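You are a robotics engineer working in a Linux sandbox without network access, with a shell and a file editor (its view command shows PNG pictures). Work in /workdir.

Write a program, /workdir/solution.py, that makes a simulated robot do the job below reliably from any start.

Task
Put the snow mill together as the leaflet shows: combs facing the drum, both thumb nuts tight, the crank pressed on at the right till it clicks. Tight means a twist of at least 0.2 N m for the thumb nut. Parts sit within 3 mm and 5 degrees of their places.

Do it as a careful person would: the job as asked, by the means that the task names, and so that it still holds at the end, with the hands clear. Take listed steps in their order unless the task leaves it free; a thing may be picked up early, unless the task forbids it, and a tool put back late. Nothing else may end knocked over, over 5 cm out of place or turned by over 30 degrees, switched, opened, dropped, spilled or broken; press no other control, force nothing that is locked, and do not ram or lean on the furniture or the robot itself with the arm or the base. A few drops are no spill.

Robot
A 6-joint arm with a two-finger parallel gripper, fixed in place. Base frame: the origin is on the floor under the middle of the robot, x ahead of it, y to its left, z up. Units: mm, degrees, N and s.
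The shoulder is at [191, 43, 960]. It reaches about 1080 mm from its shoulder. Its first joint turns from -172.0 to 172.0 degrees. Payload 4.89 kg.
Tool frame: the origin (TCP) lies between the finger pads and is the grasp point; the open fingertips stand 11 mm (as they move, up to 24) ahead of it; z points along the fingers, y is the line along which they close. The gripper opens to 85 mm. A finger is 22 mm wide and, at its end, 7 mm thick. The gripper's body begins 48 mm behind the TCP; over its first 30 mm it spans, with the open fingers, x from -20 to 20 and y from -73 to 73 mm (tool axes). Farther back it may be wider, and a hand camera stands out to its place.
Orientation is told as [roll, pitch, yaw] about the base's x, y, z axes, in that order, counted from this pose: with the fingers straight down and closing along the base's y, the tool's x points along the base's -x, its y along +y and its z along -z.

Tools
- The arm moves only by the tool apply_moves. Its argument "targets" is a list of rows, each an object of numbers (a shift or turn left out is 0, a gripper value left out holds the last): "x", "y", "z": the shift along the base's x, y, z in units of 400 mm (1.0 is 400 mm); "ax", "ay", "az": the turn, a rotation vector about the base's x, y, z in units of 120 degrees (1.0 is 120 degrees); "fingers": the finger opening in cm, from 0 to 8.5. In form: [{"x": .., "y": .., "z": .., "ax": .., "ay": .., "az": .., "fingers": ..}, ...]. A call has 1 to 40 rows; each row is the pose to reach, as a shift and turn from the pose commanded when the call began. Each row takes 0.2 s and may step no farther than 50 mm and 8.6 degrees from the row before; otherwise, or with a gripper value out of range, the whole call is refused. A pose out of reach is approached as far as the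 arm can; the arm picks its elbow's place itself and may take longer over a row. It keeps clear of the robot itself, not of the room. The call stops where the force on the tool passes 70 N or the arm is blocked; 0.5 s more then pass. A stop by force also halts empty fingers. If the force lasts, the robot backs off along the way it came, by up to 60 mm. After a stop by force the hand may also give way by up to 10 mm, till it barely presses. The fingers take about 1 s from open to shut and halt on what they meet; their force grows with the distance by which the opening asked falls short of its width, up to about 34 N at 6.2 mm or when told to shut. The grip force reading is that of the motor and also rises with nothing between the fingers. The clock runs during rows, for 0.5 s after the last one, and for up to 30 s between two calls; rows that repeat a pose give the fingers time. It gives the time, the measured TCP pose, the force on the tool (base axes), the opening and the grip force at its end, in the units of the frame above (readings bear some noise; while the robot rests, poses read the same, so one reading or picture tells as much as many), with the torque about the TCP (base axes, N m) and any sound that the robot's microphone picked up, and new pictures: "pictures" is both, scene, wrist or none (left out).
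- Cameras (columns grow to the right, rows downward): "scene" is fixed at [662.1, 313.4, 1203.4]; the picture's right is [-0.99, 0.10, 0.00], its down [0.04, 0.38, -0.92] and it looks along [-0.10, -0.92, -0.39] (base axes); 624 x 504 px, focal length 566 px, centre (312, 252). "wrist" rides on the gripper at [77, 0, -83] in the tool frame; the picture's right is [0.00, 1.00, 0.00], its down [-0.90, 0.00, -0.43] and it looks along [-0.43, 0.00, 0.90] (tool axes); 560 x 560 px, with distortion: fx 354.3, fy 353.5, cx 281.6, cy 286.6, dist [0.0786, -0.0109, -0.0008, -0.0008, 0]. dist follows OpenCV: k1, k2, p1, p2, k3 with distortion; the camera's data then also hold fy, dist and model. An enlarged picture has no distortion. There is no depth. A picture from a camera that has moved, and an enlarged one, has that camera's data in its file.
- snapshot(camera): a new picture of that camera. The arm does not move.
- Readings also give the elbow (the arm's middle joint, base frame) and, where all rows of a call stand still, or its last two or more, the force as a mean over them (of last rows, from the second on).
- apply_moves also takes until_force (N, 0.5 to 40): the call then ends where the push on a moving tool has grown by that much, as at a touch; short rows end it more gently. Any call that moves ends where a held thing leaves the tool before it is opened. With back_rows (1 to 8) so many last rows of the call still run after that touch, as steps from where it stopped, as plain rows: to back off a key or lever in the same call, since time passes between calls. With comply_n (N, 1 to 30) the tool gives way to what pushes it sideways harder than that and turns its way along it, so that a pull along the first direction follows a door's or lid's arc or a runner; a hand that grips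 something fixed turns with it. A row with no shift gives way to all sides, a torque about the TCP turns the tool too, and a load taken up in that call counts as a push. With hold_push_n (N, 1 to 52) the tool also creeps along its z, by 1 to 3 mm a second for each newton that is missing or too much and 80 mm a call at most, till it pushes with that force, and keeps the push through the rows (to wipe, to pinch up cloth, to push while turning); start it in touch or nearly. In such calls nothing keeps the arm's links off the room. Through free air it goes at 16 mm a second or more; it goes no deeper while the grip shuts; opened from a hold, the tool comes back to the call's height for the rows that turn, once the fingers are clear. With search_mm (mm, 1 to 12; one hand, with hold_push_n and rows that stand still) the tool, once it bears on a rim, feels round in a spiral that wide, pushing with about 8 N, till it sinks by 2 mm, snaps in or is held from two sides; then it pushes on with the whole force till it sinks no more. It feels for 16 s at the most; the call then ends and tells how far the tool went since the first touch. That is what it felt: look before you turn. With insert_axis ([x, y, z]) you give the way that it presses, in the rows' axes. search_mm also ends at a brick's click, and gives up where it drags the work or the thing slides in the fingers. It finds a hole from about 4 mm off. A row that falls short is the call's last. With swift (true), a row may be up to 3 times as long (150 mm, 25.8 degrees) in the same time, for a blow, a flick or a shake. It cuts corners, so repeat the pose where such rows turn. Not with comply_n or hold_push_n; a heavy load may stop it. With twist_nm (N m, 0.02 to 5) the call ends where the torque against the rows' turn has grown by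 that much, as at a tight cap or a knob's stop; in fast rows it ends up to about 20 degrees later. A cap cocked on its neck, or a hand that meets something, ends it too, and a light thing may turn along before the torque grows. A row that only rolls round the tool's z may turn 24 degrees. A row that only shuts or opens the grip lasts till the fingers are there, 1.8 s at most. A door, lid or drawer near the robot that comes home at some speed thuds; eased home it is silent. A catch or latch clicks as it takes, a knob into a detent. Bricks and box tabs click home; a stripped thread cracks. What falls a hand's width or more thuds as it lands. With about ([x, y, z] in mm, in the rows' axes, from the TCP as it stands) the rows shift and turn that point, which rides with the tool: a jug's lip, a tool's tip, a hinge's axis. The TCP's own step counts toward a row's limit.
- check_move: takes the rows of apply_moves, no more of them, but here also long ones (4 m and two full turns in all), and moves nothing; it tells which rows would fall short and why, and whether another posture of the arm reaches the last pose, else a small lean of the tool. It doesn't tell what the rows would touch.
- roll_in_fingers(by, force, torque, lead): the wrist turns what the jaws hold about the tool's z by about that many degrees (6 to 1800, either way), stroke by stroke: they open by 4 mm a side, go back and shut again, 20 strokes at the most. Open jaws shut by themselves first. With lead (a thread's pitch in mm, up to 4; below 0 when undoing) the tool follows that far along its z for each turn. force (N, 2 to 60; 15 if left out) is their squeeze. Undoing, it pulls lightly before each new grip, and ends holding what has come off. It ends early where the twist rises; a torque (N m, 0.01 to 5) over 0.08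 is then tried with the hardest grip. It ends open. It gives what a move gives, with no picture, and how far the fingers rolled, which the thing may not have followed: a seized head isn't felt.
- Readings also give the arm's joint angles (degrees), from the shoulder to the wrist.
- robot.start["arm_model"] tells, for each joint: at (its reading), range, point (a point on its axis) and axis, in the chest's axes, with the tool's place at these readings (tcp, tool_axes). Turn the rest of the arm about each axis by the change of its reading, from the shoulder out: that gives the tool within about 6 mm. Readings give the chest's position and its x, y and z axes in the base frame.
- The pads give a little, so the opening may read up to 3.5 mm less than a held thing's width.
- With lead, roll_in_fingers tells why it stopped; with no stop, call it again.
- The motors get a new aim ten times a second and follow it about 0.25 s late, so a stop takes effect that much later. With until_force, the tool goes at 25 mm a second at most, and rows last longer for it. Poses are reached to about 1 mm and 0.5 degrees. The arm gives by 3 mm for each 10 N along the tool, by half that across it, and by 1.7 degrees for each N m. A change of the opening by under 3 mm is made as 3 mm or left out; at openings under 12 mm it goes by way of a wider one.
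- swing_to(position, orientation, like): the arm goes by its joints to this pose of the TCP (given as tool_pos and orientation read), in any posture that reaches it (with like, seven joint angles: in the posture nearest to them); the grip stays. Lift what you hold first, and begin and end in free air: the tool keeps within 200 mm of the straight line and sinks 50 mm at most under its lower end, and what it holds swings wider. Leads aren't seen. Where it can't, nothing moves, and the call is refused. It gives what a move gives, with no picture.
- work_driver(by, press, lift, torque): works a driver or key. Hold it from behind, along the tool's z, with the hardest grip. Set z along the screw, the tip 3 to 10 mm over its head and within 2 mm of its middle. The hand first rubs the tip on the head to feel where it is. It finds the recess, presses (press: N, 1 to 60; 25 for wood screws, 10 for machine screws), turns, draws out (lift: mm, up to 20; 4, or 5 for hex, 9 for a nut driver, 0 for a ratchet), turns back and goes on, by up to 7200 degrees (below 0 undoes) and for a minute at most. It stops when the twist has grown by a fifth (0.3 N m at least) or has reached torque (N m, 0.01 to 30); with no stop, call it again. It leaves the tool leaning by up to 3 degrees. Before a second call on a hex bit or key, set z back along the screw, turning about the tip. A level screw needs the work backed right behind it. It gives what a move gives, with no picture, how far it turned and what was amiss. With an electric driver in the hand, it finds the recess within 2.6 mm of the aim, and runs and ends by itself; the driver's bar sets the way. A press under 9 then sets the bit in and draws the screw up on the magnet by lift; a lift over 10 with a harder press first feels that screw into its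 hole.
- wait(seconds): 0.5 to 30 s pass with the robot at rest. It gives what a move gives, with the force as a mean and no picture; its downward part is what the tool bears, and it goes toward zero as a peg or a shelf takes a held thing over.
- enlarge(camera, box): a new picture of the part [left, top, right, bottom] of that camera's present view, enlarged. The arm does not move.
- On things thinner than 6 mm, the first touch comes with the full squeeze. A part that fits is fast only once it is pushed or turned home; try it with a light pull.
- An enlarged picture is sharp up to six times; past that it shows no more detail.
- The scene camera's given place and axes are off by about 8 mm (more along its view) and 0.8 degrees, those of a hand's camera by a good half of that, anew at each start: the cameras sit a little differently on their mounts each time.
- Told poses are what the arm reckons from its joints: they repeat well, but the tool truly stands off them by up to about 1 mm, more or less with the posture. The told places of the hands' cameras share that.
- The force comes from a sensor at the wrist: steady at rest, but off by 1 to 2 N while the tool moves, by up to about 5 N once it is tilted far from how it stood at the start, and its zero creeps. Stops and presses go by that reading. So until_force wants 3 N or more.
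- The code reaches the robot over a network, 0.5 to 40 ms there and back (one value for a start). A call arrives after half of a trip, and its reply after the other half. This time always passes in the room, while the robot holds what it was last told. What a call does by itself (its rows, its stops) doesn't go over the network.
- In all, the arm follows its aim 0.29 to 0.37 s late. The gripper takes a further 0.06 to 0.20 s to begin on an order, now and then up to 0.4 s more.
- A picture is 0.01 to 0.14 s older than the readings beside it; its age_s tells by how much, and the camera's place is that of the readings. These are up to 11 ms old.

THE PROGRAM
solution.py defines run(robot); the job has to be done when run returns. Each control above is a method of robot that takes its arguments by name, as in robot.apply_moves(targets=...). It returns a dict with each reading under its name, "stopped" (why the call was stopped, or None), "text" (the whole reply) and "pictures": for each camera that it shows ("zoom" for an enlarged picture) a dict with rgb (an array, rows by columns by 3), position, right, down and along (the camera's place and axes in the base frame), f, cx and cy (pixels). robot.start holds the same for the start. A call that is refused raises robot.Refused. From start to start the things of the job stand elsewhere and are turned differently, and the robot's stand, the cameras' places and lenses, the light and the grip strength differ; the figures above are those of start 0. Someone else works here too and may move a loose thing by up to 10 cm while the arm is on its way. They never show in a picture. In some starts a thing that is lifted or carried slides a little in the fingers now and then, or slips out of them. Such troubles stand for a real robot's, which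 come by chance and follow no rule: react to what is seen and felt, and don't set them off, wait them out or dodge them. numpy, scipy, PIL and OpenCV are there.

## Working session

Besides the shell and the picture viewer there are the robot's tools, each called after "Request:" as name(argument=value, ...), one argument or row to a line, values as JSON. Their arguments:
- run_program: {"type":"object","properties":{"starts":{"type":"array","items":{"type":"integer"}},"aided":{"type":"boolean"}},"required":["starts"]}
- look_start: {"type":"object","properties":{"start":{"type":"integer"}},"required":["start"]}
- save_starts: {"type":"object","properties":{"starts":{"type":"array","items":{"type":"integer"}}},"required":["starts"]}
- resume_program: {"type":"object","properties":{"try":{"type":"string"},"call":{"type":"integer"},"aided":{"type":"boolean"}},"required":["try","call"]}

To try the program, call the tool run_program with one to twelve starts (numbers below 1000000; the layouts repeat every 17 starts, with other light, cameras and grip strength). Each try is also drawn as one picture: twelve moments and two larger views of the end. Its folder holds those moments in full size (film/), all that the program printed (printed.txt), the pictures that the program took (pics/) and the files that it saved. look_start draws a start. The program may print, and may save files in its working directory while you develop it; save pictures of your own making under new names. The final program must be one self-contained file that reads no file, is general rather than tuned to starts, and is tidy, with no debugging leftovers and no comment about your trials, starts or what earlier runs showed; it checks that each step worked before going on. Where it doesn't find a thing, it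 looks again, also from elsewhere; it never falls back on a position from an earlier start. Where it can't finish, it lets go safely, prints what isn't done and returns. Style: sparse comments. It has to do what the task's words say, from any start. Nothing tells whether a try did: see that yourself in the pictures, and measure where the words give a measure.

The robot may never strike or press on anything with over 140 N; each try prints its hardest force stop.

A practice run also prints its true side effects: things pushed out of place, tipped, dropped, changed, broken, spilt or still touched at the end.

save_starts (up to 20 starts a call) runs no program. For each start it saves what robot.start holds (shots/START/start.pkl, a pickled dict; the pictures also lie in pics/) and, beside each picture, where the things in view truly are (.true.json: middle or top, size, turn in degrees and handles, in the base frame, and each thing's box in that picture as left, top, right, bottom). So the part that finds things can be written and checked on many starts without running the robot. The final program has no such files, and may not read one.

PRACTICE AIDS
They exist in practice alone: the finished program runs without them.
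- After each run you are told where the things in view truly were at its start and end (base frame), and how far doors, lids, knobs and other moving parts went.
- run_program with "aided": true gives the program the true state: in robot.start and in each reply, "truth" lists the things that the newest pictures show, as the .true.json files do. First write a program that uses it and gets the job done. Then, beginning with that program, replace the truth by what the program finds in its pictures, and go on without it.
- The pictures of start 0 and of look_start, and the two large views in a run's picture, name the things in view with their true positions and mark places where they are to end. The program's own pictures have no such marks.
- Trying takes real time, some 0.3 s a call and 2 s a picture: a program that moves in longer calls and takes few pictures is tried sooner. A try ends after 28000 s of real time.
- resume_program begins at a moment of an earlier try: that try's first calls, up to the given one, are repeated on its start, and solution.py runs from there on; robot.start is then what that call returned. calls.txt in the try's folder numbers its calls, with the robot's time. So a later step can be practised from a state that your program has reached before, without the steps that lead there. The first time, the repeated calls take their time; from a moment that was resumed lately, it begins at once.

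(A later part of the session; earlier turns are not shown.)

```bash
cd /workdir; cat src/f_hands.py
```

```text
# ---------------------------------------------------------------- picking and placing

HOVER = 72.0
LIFT = 42.0
STEEP = 58.0
AWKWARD = 15.0
SQUEEZE = 12.0
# (cost, turn) away from a square grasp, for blocks in tight places: the pads square them up
SKEWS = sorted(((AWKWARD + abs(yaw) / 5 + abs(tip) / 2 if yaw or tip else 0, pose(yaw=yaw, pitch=tip))
                for yaw in (0, -10, 10, -20, 20) for tip in (0, -8, 8)), key=lambda skew: skew[0])

Plan = collections.namedtuple("Plan", "cost part grasp way_in opening hold way")


class Handler(Bench):
    """Picks parts up and sets them down. A way is a list of part poses in the mill's frame."""

    def __init__(self, robot):
        super().__init__(robot)
        self.reserved, self.way_out, self.gripped = [], [], 0.0
        self.doubt, self.origin, self.misses = None, None, []

    def rising(self, tool, out=UP):
        return [tool] + [self.kin.nearest(shifted(tool, rise * out)) for rise in (8, 18, 30, LIFT, HOVER)]

    def loose(self):
        return [p for p in self.parts if not p.seated and p.kind is not RESTS]

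    def taking(self, part, grasp, things, skews=SKEWS[:1]):
        """The easiest way to this grasp, from above or along the fingers, as (cost, poses, opening), or None."""
        misses = sum(missed is grasp for missed in self.misses)
        shape = DRAWER_WALLS if part.kind is DRAWERS else part.kind.model
        tools = [part.pose @ twin @ inv(grasp.hold) for twin in part.kind.twins if misses < 2]
        tools = sorted((tool for tool in tools if tilt(tool) < STEEP), key=self.kin.effort)
        for (penalty, skew), slanting, tool in itertools.product(skews, (False, True), tools):
            axes = pose(*carry(part.pose, shape.middle), heading(tool @ pose(yaw=90)))
            tool = axes @ skew @ inv(axes) @ tool
            out = -tool[:3, 2] if slanting else UP
            if self.height(tool, grasp.width) < 1.5 or not all(map(self.kin.reaches, (tool, shifted(tool, 18 * out)))):
                continue
            way_in = self.rising(tool, out)
            for cost, extra, margin in ((0, 16, 3), (2, 8, 2), (AWKWARD, 6, 1)):
                opening = min(OPEN, grasp.width + extra)
                if all(self.room(T, opening, things, limit=4) > margin
                       and clearance(gripper(opening), T, shape, part.pose, 2) > 0.7 for T in way_in):
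                    return self.kin.effort(tool) + cost + penalty + 3 * (misses + slanting), way_in, opening
        return None

    def sweep(self, way, hold):
        tools = [self.mill @ T @ inv(hold) for T in way]
        return tools[:1] + self.kin.path(tools, 12)

    def passes(self, part, hold, width, way, without=(), margin=0.5):
        """Whether the hand can bring a part along its way and let go of it there."""
        tools = self.sweep(way, hold)
        if not all(self.kin.reaches(T) and self.height(T, width) > margin for T in tools):
            return False
        things = self.things([part, *without])
        loose = [(p.kind.model, p.pose) for p in self.loose() if p is not part and p not in without]
        return (all(self.room(T, width + 5, things, limit=1) > margin for T in self.rising(tools[-1]))
                and all(self.room(T, width, things, limit=1) > margin for T in tools[::-1])
                and all(self.room(T, width, loose, [(part.kind.model, hold)], 6) > 5 for T in tools))

    def plan(self, parts, ways, without=(), steep=STEEP, limit=np.inf):
        """The cheapest plan to bring one of these parts along one of the ways, the first preferred, or None."""
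        options, takes, best = [], {}, None
        for part in parts:
            for grasp in part.kind.grasps:
                least = min(tilt(part.pose @ twin @ inv(grasp.hold)) for twin in part.kind.twins)
                for (rank, way), twin in itertools.product(enumerate(ways), part.kind.twins if least < STEEP else ()):
                    end = self.mill @ way[-1] @ inv(grasp.hold @ twin)
                    if tilt(end) < steep and self.kin.reaches(end):
                        cost = grasp.cost + least / 6 + self.kin.effort(end) + rank / 12
                        options.append((cost, least, part, grasp, grasp.hold @ twin, way))
        for cost, least, part, grasp, hold, way in sorted(options, key=lambda o: o[0]):
            if cost >= limit:
                break
            key = id(part), id(grasp)
            if key not in takes:
                askew = part.kind in (BEARINGS, KEEPERS) and grasp.width < 20 and cost + AWKWARD < limit
                takes[key] = self.taking(part, grasp, self.things([part, *without]), SKEWS if askew else SKEWS[:1])
            if takes[key]:
                effort, way_in, opening = takes[key]
                cost += effort - least / 6
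                if cost < limit and self.passes(part, hold, grasp.width, way, without):
                    best, limit = Plan(cost, part, grasp, way_in, opening, hold, way), cost - 0.3
        return best

    def lose(self, part, why):
        self.parts.remove(part)
        self.held, self.doubt = None, part.pose[:3, 3]
        raise Failed(f"the {part.kind.name} {why}")

    def check_grip(self):
        if self.held and self.arm.width < self.gripped - min(3.5, self.gripped / 2):
            self.held.pose = self.arm.tool @ self.hold
            self.lose(self.held, "slipped out of the fingers")

    def locate(self, part):
        """Corrects a lying part's pose by a close picture."""
        model, others = part.kind.model, self.things([part])
        seen, unhidden = (self.in_sight(model, part.pose, things, self.arm.tool) for things in (others, []))
        hidden = seen < 0.6 * unhidden and part.pose[2, 3] < self.table() + 50
        view = self.inspect(model, part.pose, others, (0, 35) if hidden else ())
        T, score = self.weigh(part.kind, part.pose, [view], others, 4)
        trace("  locate", part.kind.name, round(score, 2), untwist(inv(part.pose) @ T))
        if score < 0.9 * part.kind.sure:
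            self.lose(part, "is no longer there")
        part.pose = T

    def pick(self, plan):
        """Looks once more, grips the part and lifts it."""
        arm, part, expected = self.arm, plan.part, plan.part.pose
        self.travel(plan.way_in[-1])
        arm.grip(OPEN if self.room(arm.tool, OPEN, self.things(), limit=6) > 5 else plan.opening)
        self.locate(part)
        way_in = [part.pose @ inv(expected) @ T for T in plan.way_in]
        if gap(way_in[0], plan.way_in[0])[0] > 4:
            raise Failed(f"the {part.kind.name} lies otherwise than thought")
        arm.grip(plan.opening)
        if gap(arm.tool, way_in[-1])[0] > 10:
            self.travel(self.kin.nearest(way_in[-1]))
        self.way_out = [self.kin.nearest(T) for T in way_in[2:]]
        self.misses.append(plan.grasp)
        if not (arm.follow(self.way_out[-2::-1], 5, until_force=5) and self.straddle(way_in)):
            self.way_out = [T for T in self.way_out if T[2, 3] > arm.tool[2, 3]]
            self.lose(part, "is not where the fingers went for it")
        arm.grip(plan.grasp.width - SQUEEZE)
        trace("  grip", part.kind.name, arm.width, plan.grasp.width, arm.force)
        if not -min(4, plan.grasp.width / 2) < arm.width - plan.grasp.width < 2:
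            arm.grip(plan.opening)
            self.lose(part, "was missed by the fingers")
        self.held, self.gripped, self.origin, self.misses = part, arm.width, inv(self.mill) @ part.pose, []
        self.hold = centred(inv(arm.tool) @ way_in[0] @ plan.hold, plan.hold)
        self.way_out = self.way_out[:1 if part.kind is DRUMS else 3]
        self.leave()
        self.check_grip()

    def straddle(self, way_in):
        """Lowers the open fingers over the last stretch, edging sideways if one of them lands on the part."""
        for side in (0, 0.8, -0.8):
            T = way_in[0] @ pose(y=side)
            self.arm.settle(way_in[2] @ pose(y=side))
            if self.arm.feel(T, 5, 1.5):
                self.arm.settle(T)
                return True
            if gap(self.arm.tool, T)[0] < 2:
                return True
        return False

    def leave(self):
        """Takes the hand back out of a tight place."""
        way, self.way_out = self.way_out, []
        if way:
            self.arm.go(way[0], step=6)
            self.arm.go(*way[1:] or way, step=20)

    def regard(self):
        """Finds how the part sits in the fingers."""
        arm, model = self.arm, self.held.kind.model
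        view, T = self.close_up(model, arm.tool @ self.hold), arm.tool @ self.hold
        self.check_grip()
        pads, found = arm.tool @ pose(z=fingertip(arm.width) - 5), [(0.85 * self.held.kind.sure, T)]
        rock, swivel = {DRUMS: (0, 0), LIDS: (14, 12), DRAWERS: (24, 0)}.get(self.held.kind, (14, 0))
        slides, guesses = grid((0, 8, 1), (2, 8, 1), (4, rock, 2), (5, swivel, 2)), [(T, 1.12)]
        for depth, bonus in ((0, 1), (self.slack() - 8, 0.92)):
            slid = pads @ pose(z=depth) @ inv(pads) @ T
            guesses.append((best_match([view], model, slid, pads @ slides @ inv(pads) @ slid, blur=0.7)[0], bonus))
        for guess, bonus in guesses:
            U = refine([view], model, guess, [1, 0.4, 0.7, 0.6, min(2, rock), 0.6], axes=pads)[0]
            found.append((bonus * best_match([view], model, U, U[None], blur=0.4)[1], U))
        U = max(found, key=lambda f: f[0])[1]
        trace("  regard", np.array([f[0] for f in found]), untwist(inv(pads) @ U @ inv(T) @ pads), arm.force)
        self.hold = inv(arm.tool) @ U

    def mill_here(self):
        """The mill's pose as the camera sees it from where the hand stands."""
        view = self.picture(carry(self.mill, list(itertools.product((-55, 55), (-65, 65), (60, 125)))))
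        others = self.things()[1:] + [(model, self.arm.tool @ hold) for model, hold in self.load()]
        T, support = refine([view], MILL, self.mill, [0.6, 0.6, 0.3, 0.05, 0.05, 0.15], others, (1.2, 0.7, 0.4, 0.2))
        trace("  mill", untwist(inv(self.mill) @ T), round(support, 2))
        return T if support > 0.4 else self.mill

    def let_go(self, extra=6.0):
        self.check_grip()
        self.held.pose, self.held = self.arm.tool @ self.hold, None
        self.arm.grip(self.arm.width + extra)
        self.way_out = self.rising(self.arm.tool)[2:]
        self.leave()

    def spots(self, part, lying, keep_off=()):
        """Free places on the table for a part in this attitude: the roomy and the near ones first, at last any."""
        model, now, taken = part.kind.model, carry(inv(self.mill), part.pose[:3, 3])[:2], []
        places = itertools.product(range(-400, 400, 20), range(-280, 200, 20))
        places = sorted(places, key=lambda p: np.linalg.norm(p - now))
        for margin, choosy in ((45, True), (25, True), (12, True), (8, False)):
            things = self.things([part]) + list(keep_off) + (self.reserved if choosy else [])
            inset, spare = (min(model.radius - 25, 25), 50) if choosy else (-5, -30)
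            for x, y in (p for p in places if cv2.pointPolygonTest(self.ground, p, True) > inset):
                post = carry(self.mill, [[x, y, 5]])
                if (any(np.hypot(x - a, y - b) < 45 for a, b in taken)
                        or self.kin.solve(shifted(DOWN, post[0])).spare.min() < spare
                        or any(other.nearness(carry(inv(O), post), margin) < margin for other, O in things)):
                    continue
                for yaw in range(0, 360, 30):
                    T = placed(model, lying, x, y, 0, yaw)
                    if all(clearance(model, self.mill @ T, *thing, margin) >= margin for thing in things):
                        taken.append((x, y))
                        yield T

    def set_down(self, spot):
        """Lowers the held part till the table bears it."""
        arm, part = self.arm, self.held
        self.travel(self.kin.nearest(self.mill @ raised(spot, LIFT) @ inv(self.hold)))
        self.regard()
        tool, self.way_out = self.mill @ spot @ inv(self.hold), [arm.tool]
        if not arm.feel(raised(tool, 5), 5, 4):
            self.reserved.append((part.kind.model, self.mill @ spot))
            self.doubt = tool[:3, 3]
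            raise Failed(f"something lies where the {part.kind.name} was to be put down")
        arm.feel(raised(tool, -1.5), 3, 0.7)
        self.let_go()
        part.pose = self.mill @ spot

    def put_back(self):
        """Sets the held part down anywhere."""
        part = self.held
        part.pose = self.arm.tool @ self.hold
        spots = [itertools.islice(self.spots(part, lying), 100) for lying in part.kind.attitudes]
        for spot in itertools.chain(spots[0], [self.origin], *spots[1:]):
            tool = self.mill @ spot @ inv(self.hold)
            spot = raised(spot, max(0.0, 1 - self.height(tool, self.arm.width)))
            if tilt(tool) < STEEP + 15 and self.passes(part, self.hold, self.arm.width, [raised(spot, 20), spot]):
                return self.set_down(spot)
        self.set_down(self.origin)

    def prepare(self, parts, ways, steep=STEEP, limit=np.inf, patience=2):
        """A plan, after moving aside the loose parts that stand in its way, or None."""
        for _ in range(6):
            plan = self.plan(parts, ways, (), steep, limit)
            if plan or not patience:
                return plan
            plan = self.plan(parts, ways, self.loose(), steep, limit)
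            if not plan:
                return None
            shapes = [(gripper(plan.opening), T) for T in plan.way_in]
            for T in self.sweep(plan.way, plan.hold):
                shapes += [(gripper(plan.grasp.width + 5), T), (plan.part.kind.model, T @ plan.hold)]
            room = {p: min(clearance(p.kind.model, p.pose, *shape, 60) for shape in shapes)
                    for p in self.loose() if p is not plan.part}
            blockers = [p for rank, p in enumerate(sorted(room, key=room.get)) if not rank or room[p] < 5]
            if not any(self.park(p, self.spots(p, lying, shapes), patience - 1)
                       for p in blockers for lying in p.kind.attitudes):
                return None
        return None

    def park(self, part, spots, patience=1):
        """Moves a part to one of these places. Tells whether it could."""
        plan = self.prepare([part], [[raised(T, 20), T] for T in itertools.islice(spots, 36)], patience=patience)
        if plan:
            trace("park", part.kind.name, untwist(plan.way[-1]).round(), round(plan.cost, 1), round(tilt(plan.way_in[0])), (plan.way_in[2] - plan.way_in[0])[:3, 3].round(), plan.grasp.width)
            self.pick(plan)
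            self.set_down(plan.way[-1])
        return bool(plan)

    def regrasp(self, part, ways, steep, limit):
        """Lays a part as its ways need it, or a stage nearer to upright. Tells whether it could."""
        def usable(*attitudes):
            return {k for k, grasp in enumerate(kind.grasps)
                    if any(tilt(T @ twin @ inv(grasp.hold)) < STEEP for T in attitudes for twin in kind.twins)}

        def handy(spot):
            trial = Part(kind, self.mill @ spot)
            if not onward:
                return self.plan([trial], ways, [part] if hemmed_in else self.loose(), steep, limit)
            return any(self.taking(trial, kind.grasps[k], self.things([part])) for k in onward)

        kind, hemmed_in = part.kind, self.plan([part], ways, self.loose(), steep, limit)
        for lying in kind.attitudes:
            if lying[2, 2] > part.pose[2, 2] - 0.5 and usable(lying) & usable(part.pose):
                onward = usable(lying) & usable(*(T for T in kind.attitudes if T[2, 2] > lying[2, 2] + 0.5))
                if self.park(part, filter(handy, itertools.islice(self.spots(part, lying), 150))):
                    return True
                if lying is kind.lying and part.pose[2, 2] < 0.7 and self.park(part, self.spots(part, lying)):
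                    return True
        return False

    def arrange(self, kind, ways, steep):
        """A plan for a part of this kind, an easy one if possible, after whatever shifting of parts that takes."""
        def at_hand():
            if not any(p.kind is kind for p in self.loose()):
                self.arm.grip(OPEN)
                self.survey(True)
            return [p for p in self.loose() if p.kind is kind]

        for limit in (AWKWARD, np.inf):
            for _ in range(5):
                parts = at_hand()
                if not parts:
                    raise Stuck(f"the {kind.name} is not found")
                plan = self.prepare(parts, ways, steep, limit)
                if plan:
                    return plan
                if not any(self.regrasp(part, ways, steep, limit) for part in parts):
                    break
        self.doubt = parts[0].pose[:3, 3]
        raise Failed(f"no way to bring the {kind.name} to the mill")

    def fetch(self, kind, ways, steep=STEEP):
        """Brings a part of this kind to the start of one of the ways, and tells which."""
        if self.held and self.held.kind is not kind:
            self.recover()
        if not self.held:
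            plan = self.arrange(kind, ways, steep)
            trace("fetch", kind.name, round(plan.cost, 1), round(tilt(plan.way_in[0])), plan.opening)
            self.pick(plan)
            ways = [plan.way]
        for way in ways:
            if self.passes(self.held, self.hold, self.arm.width, way, margin=-1.5):
                self.travel(self.mill @ way[0] @ inv(self.hold))
                self.regard()
                if self.passes(self.held, self.hold, self.arm.width, way, margin=-1.5):
                    return way
        self.put_back()
        raise Failed(f"the {kind.name} has slid in the fingers")

    def recover(self, keep_hold=False):
        """Gets the hand clear and looks again where something is amiss."""
        self.leave()
        self.check_grip()
        if self.held and not (keep_hold and self.doubt is None):
            self.put_back()
        if self.doubt is not None:
            if self.height(self.arm.tool, self.arm.width) < HOVER:
                self.arm.go(*self.rising(self.arm.tool)[2:], step=20)
            self.arm.grip(OPEN)
            self.find_again(self.doubt)
            self.doubt = None


def centred(hold, planned):
    """A hold after the pads have squared the part up: only what lies in their plane is left of its offset."""
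    return twist(untwist(hold @ inv(planned)) * [1, 0, 1, 0, 1, 0]) @ planned
```

```bash
cd /workdir; cat src/g_job.py; cat dev/u6.py; cat build.sh
```

```text
# ---------------------------------------------------------------- the job

RUNWAY = Model([box(-60, 75, -200, -60, 0, 60)])
CRANK_ROOM = Model([box(60, 140, -75, 75, 0, 60)])
TIPS = np.array([(s * x, t * 6.6, fingertip(0) - z) for x, z in ((11, 2.7), (8.5, 0)) for s in SIDES for t in SIDES])
PITCH = 1.0
TIGHT = 0.32
NUT_GAP = 34.0
HUB = 59.8


def feel_round(depth_at, enough, tries=9):
    """Tries small sideways offsets, near the best so far, till one lets the part in. Gives it, or None."""
    untried = [np.array(cell) * 0.55 for cell in itertools.product(range(-4, 5), repeat=2)]
    best, least = np.zeros(2), np.inf
    for _ in range(tries):
        untried.sort(key=lambda c: np.linalg.norm(c - best) + 0.3 * np.linalg.norm(c))
        offset = untried.pop(0)
        left = depth_at(offset)
        if left < enough:
            return offset
        if left < least - 1.2:
            best, least = offset, left
    return None


def slight(offset):
    """Whether a part that is seen this far off its seat sits in it."""
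    x, y, z = offset[:3, 3]
    return np.hypot(x, y) < 2.2 and -3 < z < 2.2 and gap(offset, np.eye(4))[1] < 3.5


class Job(Handler):
    def __init__(self, robot):
        super().__init__(robot)
        self.started = self.target = None

    def aim(self, mill, T):
        return mill @ T @ inv(self.hold)

    def pushing(self, part, home, handle):
        """The easiest start and end of a push into the bay with the shut fingertips."""
        options, along, run_up = [], self.mill[:3, 1], gap(home, part.pose)[0] + 9
        for side, lean, yaw in itertools.product(range(0, 360, 45), (0, 15, 25, 35, 45), range(0, 360, 90)):
            turned = pose(yaw=heading(self.mill) + side) @ pose(pitch=lean) @ pose(yaw=yaw - side) @ DOWN
            tips = carry(turned, TIPS)
            contact = carry(home, handle) - tips[tips @ along > (tips @ along).max() - 0.5].mean(0)
            start, near, end = (shifted(turned, contact - back * along) for back in (run_up, 3, 0))
            if self.kin.reaches(start) and self.kin.reaches(end) and (lean or not side):
                options.append((self.kin.effort(end), start, near, end))
        for _, start, near, end in sorted(options, key=lambda o: o[0]):
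            if (self.room(end, 0, self.things([part]), limit=3) > 2 and self.height(end, 0) > 3
                    and self.room(near, 0, [(part.kind.model, home)], limit=3) > 1.5
                    and all(self.room(T, 0, self.things(), limit=3) > 2 for T in self.rising(start))):
                return start, end
        raise Failed(f"no room to push the {part.kind.name}")

    def push(self, part, home, handle, force):
        """Pushes a part home by its handle. Tells how far short it stopped."""
        arm, along, home = self.arm, self.mill[:3, 1], self.mill @ home
        start, end = self.pushing(part, home, handle)
        arm.grip(0)
        self.travel(start)
        self.way_out = [start] + self.rising(start)[3:]
        if arm.feel(shifted(end, -7 * along), force, 3):
            arm.feel(shifted(end, 4 * along), force, 0.7)
        short = (end - arm.tool)[:3, 3] @ along
        trace("  push", round(tilt(end)), short, arm.force)
        part.pose = shifted(home, -max(0.0, short) * along)
        self.leave()
        return short

    def offset(self, part, seat, axis=2, slants=(), strict=False):
        """How far a picture shows the part from its seat, looking mainly along one axis; None if it is not there."""
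        model, T, others = part.kind.model, self.mill @ seat, self.things([part])
        view = self.inspect(model, T, others, slants)
        U = best_match([view], model, T, T @ grid((axis, 14, 1)), others, 0.7)[0]
        axes = shifted(self.mill, carry(U, model.middle) - self.mill[:3, 3])
        U, support = refine([view], model, U, np.r_[0.5 + 1.5 * np.eye(3)[axis], 1, 1, 1], others, axes=axes)
        likeness = best_match([view], model, U, U[None], others)[1] * part.kind.marked([view], U, others)
        trace("  confirm", part.kind.name, untwist(inv(T) @ U), round(support, 2), round(likeness, 2))
        return None if support < 0.52 or strict and likeness < 0.8 * part.kind.sure else inv(T) @ U

    def confirm(self, part, seat, axis=2):
        """Looks, from several sides if need be, whether the part sits in its place."""
        for slants in ((), [25], [35], [25]):
            off = self.offset(part, seat, axis, slants)
            if off is not None and slight(off):
                part.pose, part.seated = self.mill @ seat, True
                return
        if off is None:
            self.lose(part, "is not in its place")
        part.pose = self.mill @ seat @ off
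        raise Failed(f"the {part.kind.name} does not sit right")

    def find_again(self, point):
        """A part that was lost over the mill may have fallen into its place."""
        kind, seat = self.target or (None, None)
        if kind in self.missing() and np.hypot(*(carry(inv(self.mill), point) - seat[:3, 3])[:2]) < 60:
            part = Part(kind, self.mill @ seat)
            looks = (self.offset(part, seat, slants=[slant], strict=True) for slant in (25, 35, 25, 12))
            offsets = list(itertools.islice((off for off in looks if off is not None), 2))
            if len(offsets) > 1:
                part.pose, self.started = part.pose @ offsets[0], part
                self.parts.append(part)
                return
        super().find_again(point)

    def slide_in(self, kind, way, home, handle):
        """Starts the drawer or the screen into the bay by its handle, and pushes it home."""
        arm = self.arm
        if self.started not in self.parts:
            self.fetch(kind, [way])
            self.way_out = [arm.tool]
            if not arm.follow([self.aim(self.mill, T) for T in way[1:-1]], 4, until_force=5):
                self.doubt = arm.tool[:3, 3]
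                raise Failed(f"the {kind.name} met something on its way")
            self.regard()
            mill = self.mill_here()
            self.way_out = [self.aim(mill, T) for T in way[-2::-1]]
            for side, drop in ((0, 0), (0, 1.2), (1.2, 0.6), (-1.2, 0.6), (0, -1.2), (0, 2.4)):
                start, end = (self.aim(mill, shifted(T, [side, 0, -drop])) for T in way[-2:])
                arm.settle(start)
                arm.feel(end, 5, 1.5)
                self.check_grip()
                trace("  slid", side, drop, round(gap(arm.tool, end)[0], 1))
                if gap(arm.tool, end)[0] < 6:
                    break
            else:
                raise Failed(f"the {kind.name} does not slide in")
            self.started = self.held
            self.let_go()
        part = self.started
        for force in (7, 12):
            short = self.push(part, home, handle, force)
            if short < -2.4:
                self.lose(part, "is not in the bay")
            if short < 1.5:
                part.pose, part.seated = self.mill @ home, True
                return
        self.confirm(part, home, 1)

    def lower(self, mill, seat, entry, end, enough, hug=0.0):
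        """Lowers the held part to a height over its seat; on the rim, it feels round for the opening.
        Once inside, the part keeps to the right by hug."""
        arm, self.way_out = self.arm, [self.arm.tool]

        def left(offset):
            depth = max(entry - 6, end + 3)
            stops = (0, entry + 2.5), (0, depth), (hug, min(depth, end + 5)), (hug, end)
            above, inside, near, last = (self.aim(mill, shifted(seat, np.r_[offset + [x, 0], z])) for x, z in stops)
            arm.settle(above)
            if arm.feel(inside, 4, 0.7) and arm.feel(near, 6, 2):
                arm.feel(last, 4, 0.6)
            self.check_grip()
            trace("  lower", offset, untwist(inv(seat) @ inv(mill) @ arm.tool @ self.hold))
            return (arm.tool - last)[2, 3]

        if feel_round(left, enough) is None:
            raise Failed(f"the {self.held.kind.name} does not go in")

    def drop_in(self, kind, seat, entry, end=-1.0, top=0.0, hug=0.0):
        part, self.started, self.target = self.started, None, (kind, seat)
        if part not in self.parts:
            self.fetch(kind, [[raised(seat, max(entry, top) + 8), raised(seat, max(end, 0.5))]])
            part = self.held
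            self.lower(self.mill_here(), seat, entry, end, 2 if hug else min(7, (entry - end) / 2), hug)
            self.let_go(5)
        self.confirm(part, seat)

    def tighten(self, part, tool, seat):
        """Turns a nut down its stud, stroke by stroke, from this tool pose. Tells whether it came tight."""
        arm, stud, things = self.arm, shifted(self.mill, (part.pose - self.mill)[:3, 3]), self.things([part])
        grasp, travel = inv(stud) @ tool, (stud - self.mill @ seat)[2, 3]

        def at(angle, turned):
            return stud @ pose(z=-min(travel, PITCH * turned / 360), yaw=angle) @ grasp

        def free(angle):
            return (abs(self.kin.solve(tool).roll - angle) < 160
                    and all(self.kin.reaches(T) and self.room(T, NUT_GAP, things, limit=1) > 0.5
                            for T in (at(angle, 0), at(angle, np.inf))))

        first, last = (max([0, *itertools.takewhile(free, range(s * 10, s * 200, s * 10))], key=abs) for s in SIDES)
        trace("  span", first, last, travel)
        angle, turned, snug, tight = 0.0, 0.0, False, False
        for _ in range(60):
            arm.grip(0)
            if not 22 < arm.width < 29:
                break
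            stroke = [at(a, turned + angle - a) for a in np.linspace(angle, last, 2 + int(angle - last) // 20)[1:]]
            arm.follow(stroke, turn=1.5 if snug else 7, twist_nm=TIGHT if snug else 0.08)
            met, middle = "torque" in str(arm.reply["stopped"]), (angle + last) / 2
            now = middle + wrap(heading(inv(stud) @ arm.tool @ inv(grasp)) - middle)
            turned, angle = turned + angle - now, first
            trace("  stroke", round(now), round(turned), arm.force, arm.reply["moment"], arm.width)
            tight, snug = snug and met, snug or met
            if tight or turned > 3600:
                break
            arm.grip(NUT_GAP)
            arm.go(*(at(a, turned) for a in np.linspace(now, first, 2 + int(first - now) // 20)[1:]))
            arm.settle(at(first, turned))
        arm.grip(NUT_GAP)
        self.way_out = self.rising(arm.tool)[2:]
        self.leave()
        return tight

    def screw_on(self, seat):
        """Sets a nut on its stud and turns it till it is tight."""
        arm, self.target = self.arm, (NUTS, seat)
        if self.started in self.parts:
            part = self.started
            way_in = self.rising(part.pose @ inv(self.hold))
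            self.travel(way_in[-1])
            arm.grip(NUT_GAP)
            self.way_out = way_in[2:]
            if not self.straddle(way_in):
                self.lose(part, "is not on its stud")
        else:
            self.fetch(NUTS, [[raised(seat, 20), raised(seat, 0.5)]], steep=9)
            self.lower(self.mill_here(), seat, 11.2, 5.5, 3)
            part, self.started, self.held = self.held, self.held, None
            part.pose = arm.tool @ self.hold
        tight = self.tighten(part, arm.tool, seat)
        self.confirm(part, seat)
        if not tight:
            raise Failed("the thumb nut is not tight")

    def press_on(self):
        """Slides the crank onto the shaft and presses till it clicks."""
        arm = self.arm
        way = self.fetch(CRANKS, [[pose(x, 0, 100, roll=roll) for x in (86, 58.5)] for roll in (8, 10, 6, 172, 170)])
        part, mill = self.held, self.mill_here()
        self.way_out, inward, arm.sounds = [arm.tool], -mill[:3, 0], ""

        def at(x, offset):
            return self.aim(mill, shifted(way[0], [x - way[0][0, 3], *offset]))

        def left(offset):
            arm.settle(at(80, offset))
            arm.feel(at(66, offset), 5, 0.7)
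            self.check_grip()
            trace("  crank", offset, untwist(inv(mill) @ arm.tool @ self.hold))
            return (at(66, offset) - arm.tool)[:3, 3] @ inward

        offset = feel_round(left, 4)
        if offset is None:
            raise Failed("the crank does not go onto the shaft")
        for force in (8, 14, 24):
            if "snap" not in arm.sounds:
                arm.feel(at(56, offset), force, 0.5)
                trace("  press", force, untwist(inv(mill) @ arm.tool @ self.hold), arm.sounds)
        if "snap" not in arm.sounds:
            raise Failed("the crank does not click")
        arm.settle(at(HUB, offset))
        self.let_go()
        arm.rest(3)
        seats = [pose(HUB, 0, 100, roll=roll) for roll in range(-190, 20, 10)]
        others = self.things([part])
        view = self.inspect(CRANK, self.mill @ pose(HUB, 0, 100, roll=-90), others)
        T, _ = max((best_match([view], CRANK, self.mill @ T, self.mill @ T @ grid((3, 5, 1)), others) for T in seats),
                   key=lambda found: found[1])
        trace("  hangs", untwist(inv(self.mill) @ T), _)
        self.confirm(part, inv(self.mill) @ T, 0)

    def look_round(self):
        self.find_mill()
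        self.calibrate()
        self.survey()
        if len(self.parts) < 8:
            raise Failed("the parts are not in sight")
        self.ground = cv2.convexHull(np.float32([carry(inv(self.mill), p.pose[:3, 3])[:2] for p in self.parts]))
        self.reserved = [(RUNWAY, self.mill), (CRANK_ROOM, self.mill)]

    def steps(self):
        """The leaflet's steps: a name, a method and its arguments."""
        yield "drawer", self.slide_in, DRAWERS, [
            pose(24, -112, 45), pose(0, -112, 30), pose(0, -112, 7.5), pose(0, -58, 7.5)
        ], pose(0, 0.5, 5.8), (0, -65.6, 30)
        yield "screen", self.slide_in, SCREENS, [
            pose(26, -100, 90), pose(26, -100, 78), pose(0, -100, 74), pose(0, -97, 67.4, roll=-3), pose(0, -54, 66.9)
        ], pose(0, 0.2, 66.4), (0, -69.1, 9)
        for s, side in zip(SIDES, ("right", "left")):
            yield f"{side} bearing", self.drop_in, BEARINGS, pose(s * 46.2, 0, 84.7), 36
        for yaw, side in ((180, "back"), (0, "front")):
            yield f"{side} comb", self.drop_in, COMBS, pose(yaw=yaw) @ pose(0, -31.3, 78.4), 42
        yield "drum", self.drop_in, DRUMS, pose(0, 0, 100), 25, -1.0, 45
        for s, side in zip(SIDES, ("right", "left")):
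            yield f"{side} keeper", self.drop_in, KEEPERS, pose(s * 46.2, 0, 100.7), 20, 4.8, 0, s * 0.7
        yield "hopper", self.drop_in, HOPPERS, pose(0, 0, 120.2), 14.4
        for s, side in zip(SIDES, ("back", "front")):
            yield f"{side} thumb nut", self.screw_on, pose(*s * STUD, 123.5)
        yield "crank", self.press_on
        yield "lid", self.drop_in, LIDS, pose(0, 0, 162.2), 7.6

    def attempt(self, step, *arguments):
        """Does a step, trying again after each mishap."""
        self.started = self.target = None
        for count in range(12):
            try:
                self.recover(keep_hold=count % 2 == 1)
                return step(*arguments)
            except (Failed, self.robot.Refused) as failure:
                reason = failure
        raise Stuck(reason)

    def unload(self):
        """Lowers a part that is still held onto whatever is below it."""
        if self.held:
            self.arm.feel(raised(self.arm.tool, -self.height(self.arm.tool, self.arm.width, self.load())), 4, 3)
            self.let_go()

    def rise(self):
        self.travel(self.kin.nearest(raised(self.arm.tool, 80)))

    def withdraw(self):
        """Puts down what is held and takes the hand up and away."""
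        self.doubt = None
        for move in (self.recover, self.unload, self.rise):
            try:
                move()
            except (Failed, self.robot.Refused) as failure:
                print("While withdrawing:", failure)


def run(robot):
    job = Job(robot)
    to_do = list(job.steps())
    try:
        job.attempt(job.look_round)
        while to_do:
            job.attempt(*to_do[0][1:])
            del to_do[0]
    except Exception as failure:
        trace("FAILED", repr(failure), [(f.name, f.lineno) for f in _tb.extract_tb(failure.__traceback__)][1:])
        print(f"Stopped: {failure}. Not fitted:", ", ".join(name for name, *_ in to_do))
    job.withdraw()
# route statistics on logged states
from fake import *
import multiprocessing as mp, io, contextlib
def go(run):
    st=pickle.load(open(rundir(run)+'/log.pkl','rb'))['states'][0]; s=int(run.split('start')[1])
    st['parts']=[p for p in st['parts'] if (inv(st['mill'])@p[1])[0,3]>-400]
    j=stub(make(s,st)); tr=j.travel; rec=[]
    j.offset=lambda *a,**k: np.eye(4)
    def travel(goal):
        if j.held:
            t=time.time(); path=next(j.routes(goal)); t=time.time()-t
            fine=j.kin.path([j.arm.tool,*path],10); m=j.held.kind.model
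            P=np.array([carry(inv(j.mill)@T@j.hold,m.middle) for T in fine]); H=np.array([min(carry(T@j.hold,m.corners)[:,2])-j.table() for T in fine])
            d=np.r_[0,np.linalg.norm(np.diff(P,axis=0),axis=1)]
            lever=carry(j.hold,m.middle)[0]; points=carry(j.hold,m.frame); sl=fingertip(j.arm.width)-points[np.abs(points[:,0])<12,2].min()
            worst=pose(z=sl-4,pitch=np.clip(-lever/3.5,-14,14))@j.hold
            mid=[T for T in fine if min(np.hypot(*(T-E)[:2,3]) for E in (j.arm.tool,goal))>12]
            c=min([12]+[clearance(m,T@worst,*th,12) for T in mid for th in j.things()])
            rec.append((j.held.kind.name,d.sum(),H.max(),c,t))
        tr(goal)
    j.travel=travel; t0=time.time(); err=''
    with contextlib.redirect_stdout(io.StringIO()):
        try:
            for name,step,*args in j.steps(): j.started=None; step(*args)
        except Exception as e: err=name+repr(e)
    return f"{run[4:]} "+' '.join(f'{n[:3]} {a:.0f}/{h:.0f}/{c:.0f}' for n,a,h,c,t in rec if n[:3] in ('dra','scr','hop','lid','cra') or c<1)+f' | len {sum(r[1] for r in rec):.0f} t {sum(r[4] for r in rec):.0f} {time.time()-t0:.0f} {err}'
if __name__=='__main__':
    with mp.Pool(2) as P:
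        for r in P.imap(go,sys.argv[1:]): print(r,flush=True)
#!/bin/bash
cd /workdir
if [ "$1" = final ]; then cat src/[a-z]_*.py | grep -v '^ *trace(' > /tmp/sol.py; else cat src/[a-z]_*.py dev/hooks.py $1 > /tmp/sol.py; fi
python -m py_compile /tmp/sol.py && cp /tmp/sol.py solution.py && wc -l solution.py
```

```bash
cd /workdir; cat src/d_arm.py
```

```text
# ---------------------------------------------------------------- the arm

UP = np.array([0.0, 0.0, 1.0])
DOWN = pose(pitch=180)
MOUNT = pose(77, 0, -83, pitch=-25.5) @ pose(yaw=90)
MAST_SWING = -106.3  # past this angle of the first joint the forearm meets the robot's own mast

# spare: how far the arm is from full stretch, from full fold and from the mast
Posture = collections.namedtuple("Posture", "swing roll spare spine")


class Failed(Exception):
    """A step did not work out."""


class Stuck(Exception):
    """Trying again is of no use."""


def tilt(tool):
    return np.degrees(np.arccos(np.clip(-tool[2, 2], -1, 1)))


class Kinematics:
    """Closed-form reach of the arm with its elbow up and its wrist down."""

    def __init__(self, start):
        model = start["arm_model"]
        live = [k for k, (low, high) in enumerate(model["range"]) if high > low]
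        points, axes = (np.array(model[key])[live] for key in ("point", "axis"))
        self.foot = points[0] + start["chest position"]
        self.offsets = (points - points[0]) @ axes[1]
        flat = points - self.offsets[:, None] * axes[1]
        self.upper, self.fore = np.linalg.norm(np.diff(flat[1:4], axis=0), axis=1)
        self.wrist = (points[4] - points[5]) @ axes[4]
        self.hand = (model["tcp"] - points[4]) @ axes[5]

    def solve(self, T):
        x, z = T[:3, 0], T[:3, 2]
        knuckle = T[:3, 3] - self.hand * z
        w = knuckle - self.foot
        swing = np.arctan2(w[1], w[0]) - np.arcsin(min(1.0, self.offsets[4] / np.hypot(w[0], w[1])))
        across = np.array([-np.sin(swing), np.cos(swing), 0])
        inward = unit(cross(across, z))
        wrist = knuckle + self.wrist * inward
        span = wrist - self.foot - self.offsets[4] * across
        length = np.linalg.norm(span)
        along = min(self.upper, (length ** 2 + self.upper ** 2 - self.fore ** 2) / (2 * length))
        elbow = (along * span + np.sqrt(self.upper ** 2 - along ** 2) * cross(span, across)) / length
        spine = [self.foot + elbow, self.foot + span, self.foot + span - 25 * across, wrist,
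                 wrist + 25 * inward, knuckle, knuckle - 25 * z, knuckle + 100 * z]
        mast = np.radians(MAST_SWING - 0.018 * max(0.0, length - 380))
        spare = np.array([self.upper + self.fore - length, length - 175, (swing - mast) * np.hypot(w[0], w[1])])
        roll = np.degrees(np.arctan2(cross(inward, x) @ z, inward @ x))
        return Posture(np.degrees(swing), roll, spare, spine)

    def links(self, T):
        """Points along the middle of the forearm and the wrist."""
        spine = np.array(self.solve(T).spine)
        return np.linspace(spine[:-1], spine[1:], 9).reshape(-1, 3)

    def reaches(self, T, spare=2.0):
        posture = self.solve(T)
        return abs(posture.roll) < 174 and posture.spare.min() > spare

    def nearest(self, T):
        """The pose, shifted sideways as far as the arm needs to reach it."""
        for _ in range(8):
            far, near, mast = np.maximum(2.5 - self.solve(T).spare, 0)
            if max(far, near, mast) < 1:
                break
            out = unit((T[:3, 3] - self.foot) * [1, 1, 0])
            T = shifted(T, (near - far) * out + mast * cross(UP, out))
        return T

    def split(self, T):
        """A pose as position, lean and heading, which blend without passing the wrist's stop."""
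        axis = cross(T[:3, 2], UP)
        lean = unit(axis) * np.degrees(np.arctan2(np.linalg.norm(axis), -T[2, 2]))
        posture = self.solve(T)
        counted = posture.swing - posture.roll
        return np.r_[T[:3, 3], lean, counted + wrap(heading(twist(np.r_[0, 0, 0, -lean]) @ T @ DOWN) - counted)]

    def join(self, v):
        return twist(v[:6]) @ pose(yaw=v[6]) @ DOWN

    def line(self, A, B, step=40.0, turn=7.0):
        """Poses after A on the way to B."""
        a, b = self.split(A), self.split(B)
        count = max(1, int(np.ceil(max(np.linalg.norm((b - a)[:3]) / step, np.linalg.norm((b - a)[3:]) / turn))))
        return [self.join(v) for v in np.linspace(a, b, count + 1)[1:]]

    def path(self, poses, step, turn=7.0):
        """The poses after the first, with more between them."""
        return [T for A, B in zip(poses, poses[1:]) for T in self.line(A, B, step, turn)]

    def effort(self, T):
        """How awkward a pose is."""
        posture = self.solve(T)
        return tilt(T) / 6 + (posture.roll / 150) ** 2 + max(0.0, 15 - posture.spare.min()) / 10


class Arm:
    """The robot's controls in terms of poses."""

    def __init__(self, robot):
        self.robot, self.kin, self.mount, self.sounds = robot, Kinematics(robot.start), MOUNT, ""
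        self.note(robot.start)

    def note(self, reply):
        roll, pitch, yaw = reply["orientation"]
        self.tool = pose(*reply["tool_pos"], yaw, pitch, roll) @ DOWN
        self.reply, self.width, self.force = reply, reply["width"], np.array(reply["force"])
        self.sounds += str(reply.get("heard") or "")
        return reply

    def rows(self, poses):
        rows, last = [], np.zeros(3)
        for T in poses:
            turn = untwist(T @ inv(self.tool))[3:]
            last = min(turn, turn - 360 * unit(turn), key=lambda v: np.linalg.norm(v - last))
            step = np.r_[(T[:3, 3] - self.tool[:3, 3]) / 400, last / 120]
            rows.append(dict(zip(("x", "y", "z", "ax", "ay", "az"), map(float, step))))
        return rows

    def can_pass(self, poses):
        """Asks the robot whether it can go through these poses, as far as rows can tell the turn."""
        poses = poses[::-1 - len(poses) // 32][::-1]
        rows = self.rows(self.kin.path([self.tool, *poses], 400, 50))
        rows = list(itertools.takewhile(lambda row: abs(row["az"]) * 120 < 290, rows))
        try:
            return not self.robot.check_move(targets=rows[:40]).get("would fall short")
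        except self.robot.Refused:
            return False

    def follow(self, poses, step=40.0, turn=7.0, **options):
        """Moves through the poses. Tells whether it went all the way."""
        path = self.kin.path([self.tool, *poses], step, turn)
        while path:
            count = 24 if any(gap(self.tool, T)[1] > 160 for T in path[:40]) else 40
            now, path = path[:count], path[count:]
            if self.note(self.robot.apply_moves(targets=self.rows(now), **options))["stopped"]:
                return False
            if gap(self.tool, now[-1])[0] > 8:
                return False
            if path:
                path[:1] = self.kin.line(self.tool, path[0], 45, 7.5)
        return True

    def go(self, *poses, step=40.0):
        if not self.follow(poses, step):
            raise Failed("the arm stopped short: " + str(self.reply["stopped"] or "out of reach"))

    def feel(self, T, force=6.0, step=1.5):
        """Moves till something pushes back. Tells whether it arrived."""
        return self.follow([T], step, until_force=force)

    def settle(self, T, within=0.25):
        """Works off the play of the joints."""
        for _ in range(4):
            distance, angle = gap(self.tool, T)
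            if distance < within and angle < within:
                return
            self.go(T)

    def grip(self, width):
        self.note(self.robot.apply_moves(targets=[{"fingers": float(np.clip(width, 0, OPEN)) / 10}] * 2))

    def rest(self, seconds=0.5):
        self.force = np.array(self.note(self.robot.wait(seconds=seconds))["mean force"])

    def picture(self, points=None):
        """An enlarged picture of these points, or of all that the hand camera sees."""
        optics = self.robot.start["pictures"]["wrist"]
        size = np.array(optics["rgb"].shape[1::-1])
        corner, side = np.zeros(2), size.min()
        if points is not None:
            local = carry(inv(self.tool @ self.mount), points)
            pixels = local[:, :2] / np.maximum(local[:, 2:], 20) * optics["f"] + [optics["cx"], optics["cy"]]
            low, high = np.clip(pixels.min(0), 0, size), np.clip(pixels.max(0), 0, size)
            side = np.clip((high - low).max() * 1.08 + 12, size.min() / 6, size.min())
            corner = np.clip((low + high - side) / 2, 0, size - side)
        box = [int(v) for v in (*corner, *(corner + side))]
        picture = self.robot.enlarge(camera="wrist", box=box)["pictures"]["zoom"]
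        return View(picture, self.tool @ self.mount, self.tool, self.width)
```

```bash
cd /workdir; ./build.sh; cat dev/py; sed -n 1,80p dev/fake.py; cat dev/common.py | head -40
```

```text
2133 solution.py
#!/bin/bash
cd /workdir/dev; PYTHONPATH=/workdir/dev:$PYTHONPATH exec python "$@"
# geometry-only stand-in for the robot
from common import *
g=load('a-z'); globals().update(g)
import os
mills=pickle.load(open('/workdir/dev/mills.pkl','rb'))
NAMES={'snow screen':SCREENS,'snow drawer':DRAWERS,'brass bearing':BEARINGS,'bearing keeper':KEEPERS,'steel comb':COMBS,'toothed drum':DRUMS,'mill hopper':HOPPERS,'hopper lid':LIDS,'thumb nut':NUTS,'mill crank':CRANKS,'drum rest':RESTS}
LEAF={4:(-42,167,2.3),1:(0,209,0),0:(-7,201,-1),2:(-100,137,-8),3:(-58,198,-1),6:(0,209,0),7:(-68,209,0),12:(14,194,-1.5),13:(-101,147,3),15:(72,164,3.7)}
STATES=pickle.load(open('/workdir/dev/states.pkl','rb')) if os.path.exists('/workdir/dev/states.pkl') else {}
def make(s,st=None):
    class R: start=pickle.load(open(f'/workdir/shots/{s%17}/start.pkl','rb'))
    j=Job(R); st=st or STATES.get(s)
    if st:
        j.mill,j.leaflet=st['mill'],st['leaflet']
        for n,T,z in st['parts']: j.parts.append(Part(next(k for k in KINDS if k.name==n),T)); j.parts[-1].seated=z
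    else:
        j.mill=mills[s].copy(); j.mill[2,3]=740
        j.mill=pose(*j.mill[:3,3],heading(j.mill))
        x,y,a=LEAF.get(s,(0,209,0)); j.leaflet=j.mill@pose(x,y,0,a)
        for n,T in truth(s):
            k=NAMES[n]
            if k is CRANKS: T=shifted(T,[0,0,-10.6])@k.lying
            if not any(p.kind is k and gap(p.pose,T)[0]<5 for p in j.parts): j.parts.append(Part(k,T))
        if not any(p.kind is RESTS for p in j.parts):
            for p in list(j.parts):
                if p.kind is DRUMS: j.parts.append(Part(RESTS,raised(p.pose,-33)))
    j.ground=st['ground'] if st else cv2.convexHull(np.float32([carry(inv(j.mill),p.pose[:3,3])[:2] for p in j.parts]))
    j.reserved=[(RUNWAY,j.mill),(CRANK_ROOM,j.mill)]
    return j
def stub(j):
    a=j.arm; n=[0]
    def follow(poses,step=40,turn=7,**k):
        for T in poses: assert j.kin.reaches(T,0),('unreachable',j.kin.solve(T).spare,j.kin.solve(T).roll)
        a.tool=poses[-1]; a.sounds='snap'
        if 'twist_nm' in k: n[0]+=1; a.reply=dict(stopped='torque' if n[0]%4>1 else None,moment=0); return n[0]%4<2
        return True
    def grip(w):
        a.width=max(0,min(w,85))
        if getattr(j,'want',None) and w<j.want-5: a.width=j.want; j.want=None
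        if w==0 and sys._getframe(1).f_code.co_name=='tighten': a.width=25
    a.follow=follow; a.grip=grip; a.can_pass=lambda p:True; a.rest=lambda *x:None
    j.close_up=lambda *x:None; j.locate=lambda *x:True; j.regard=lambda:None; j.mill_here=lambda:j.mill; j.scene=lambda:None
    pick=j.pick
    def p2(plan): j.want=plan.grasp.width; pick(plan)
    j.pick=p2
    def offset(part,seat,axis=2,move=False): j.inspect(part.kind.model,j.mill@seat,j.things([part]),move); return np.eye(4)
    j.offset=offset
    class V:
        def shows(s,*a): return False
    j.close_up=lambda *x:V()
    push=j.push
    j.push=lambda *x: push(*x)*0
    j.find_again=lambda p:None
    feel=a.feel
    a.feel=lambda T,*x: feel(raised(T,5),*x) and False if sys._getframe(1).f_code.co_name=='drag' and x[0]==4 else feel(T,*x)
    a.tool=shifted(DOWN,carry(j.mill,[0,-100,300])); a.width=85
    return j
def trial(j,label,first=0):
    import io,contextlib,traceback
    t=time.time(); out=io.StringIO(); ok=True
    with contextlib.redirect_stdout(out):
        try:
            for name,step,*args in list(j.steps())[first:]: j.started=None; step(*args)
        except Exception as e: ok=False; print('FAIL',name,repr(e),[f.name for f in traceback.extract_tb(e.__traceback__)][1:])
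    ls=[l for l in out.getvalue().splitlines() if l[0]!=' ' or ('span' in l and '1' not in l[:9])]
    print(label,round(time.time()-t),'s;','; '.join(l[:200] if 'FAIL' in l else l.split('[')[0].replace('fetch ','')[:22] for l in ls if not(l.startswith('fetch') and float(l.split()[-3])<4)),flush=True)
    return ok
if __name__=='__main__':
    for s in map(int,sys.argv[1:]): trial(stub(make(s)),s)
import sys,pickle,json,time,glob
def load(files='abc'):
    g={'trace':print}
    exec(compile(''.join(open(f).read() for f in sorted(glob.glob('/workdir/src/[%s]_*.py'%files))),'sol','exec'),g); return g
import numpy as np, cv2
np.set_printoptions(suppress=True,linewidth=190,precision=2)
def rundir(k):
    return sorted(glob.glob(f'/workdir/runs/*{k}'))[-1]
def views(g,k):
    L=pickle.load(open(rundir(k)+'/log.pkl','rb'))
    class Lazy(dict):
        def __missing__(s,i):
            v=L['views'][i]; v['jpg']=v['jpg'] if 'jpg' in v else np.fromfile(rundir(k)+'/views.bin',np.uint8,v['at'][1],offset=v['at'][0]); s[i]=g['View'](dict(rgb=cv2.imdecode(v['jpg'],1),f=v['f'],cx=v['cx'],cy=v['cy']),v['camera'],v['tool'],v['width']); s[i].id=i; return s[i]
    return Lazy(),L
def overlay(g,v,things,scale=1.0,gain=True,text=''):
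    im=v.rgb.astype(np.float32)
    if gain: im=255*(im/max(60,np.percentile(im,99.5))).clip(0,1)**.75
    im=cv2.resize(np.uint8(im),None,fx=scale,fy=scale,interpolation=cv2.INTER_CUBIC if scale>1 else cv2.INTER_AREA)
    for k,(m,T,*c) in enumerate(things):
        o=g['Outline'](v,m,T,hand=m not in [x[0] for x in v.hand()])
        if len(o.points):
            for p in (o.project(g['inv'](v.camera)@T)[0]+.5)*scale: im[int(p[1]),int(p[0])]=c[0] if c else (255,0,255)
    cv2.putText(im,text,(4,14),0,.45,(255,255,0)); return im
def sheet(ims,n,out='/workdir/v/t.png'):
    h=max(i.shape[0] for i in ims); w=max(i.shape[1] for i in ims); S=np.zeros((h*((len(ims)+n-1)//n),w*n,3),np.uint8)
    for k,i in enumerate(ims): S[k//n*h:k//n*h+i.shape[0],k%n*w:k%n*w+i.shape[1]]=i
    cv2.imwrite(out,S[...,::-1])
def things_true(s):
    th={}
    for c in ('scene','wrist'):
        for t in json.load(open(f'/workdir/shots/{s%17}/pics/000_{c}.true.json'))['things']:
            if not any(k in t['name'] for k in ('turntable','knob','leaflet','switch')): th[(t['name'],tuple(t['centre']))]=t
    return [(t['name'],np.array(t['centre'])) for t in th.values()]
```

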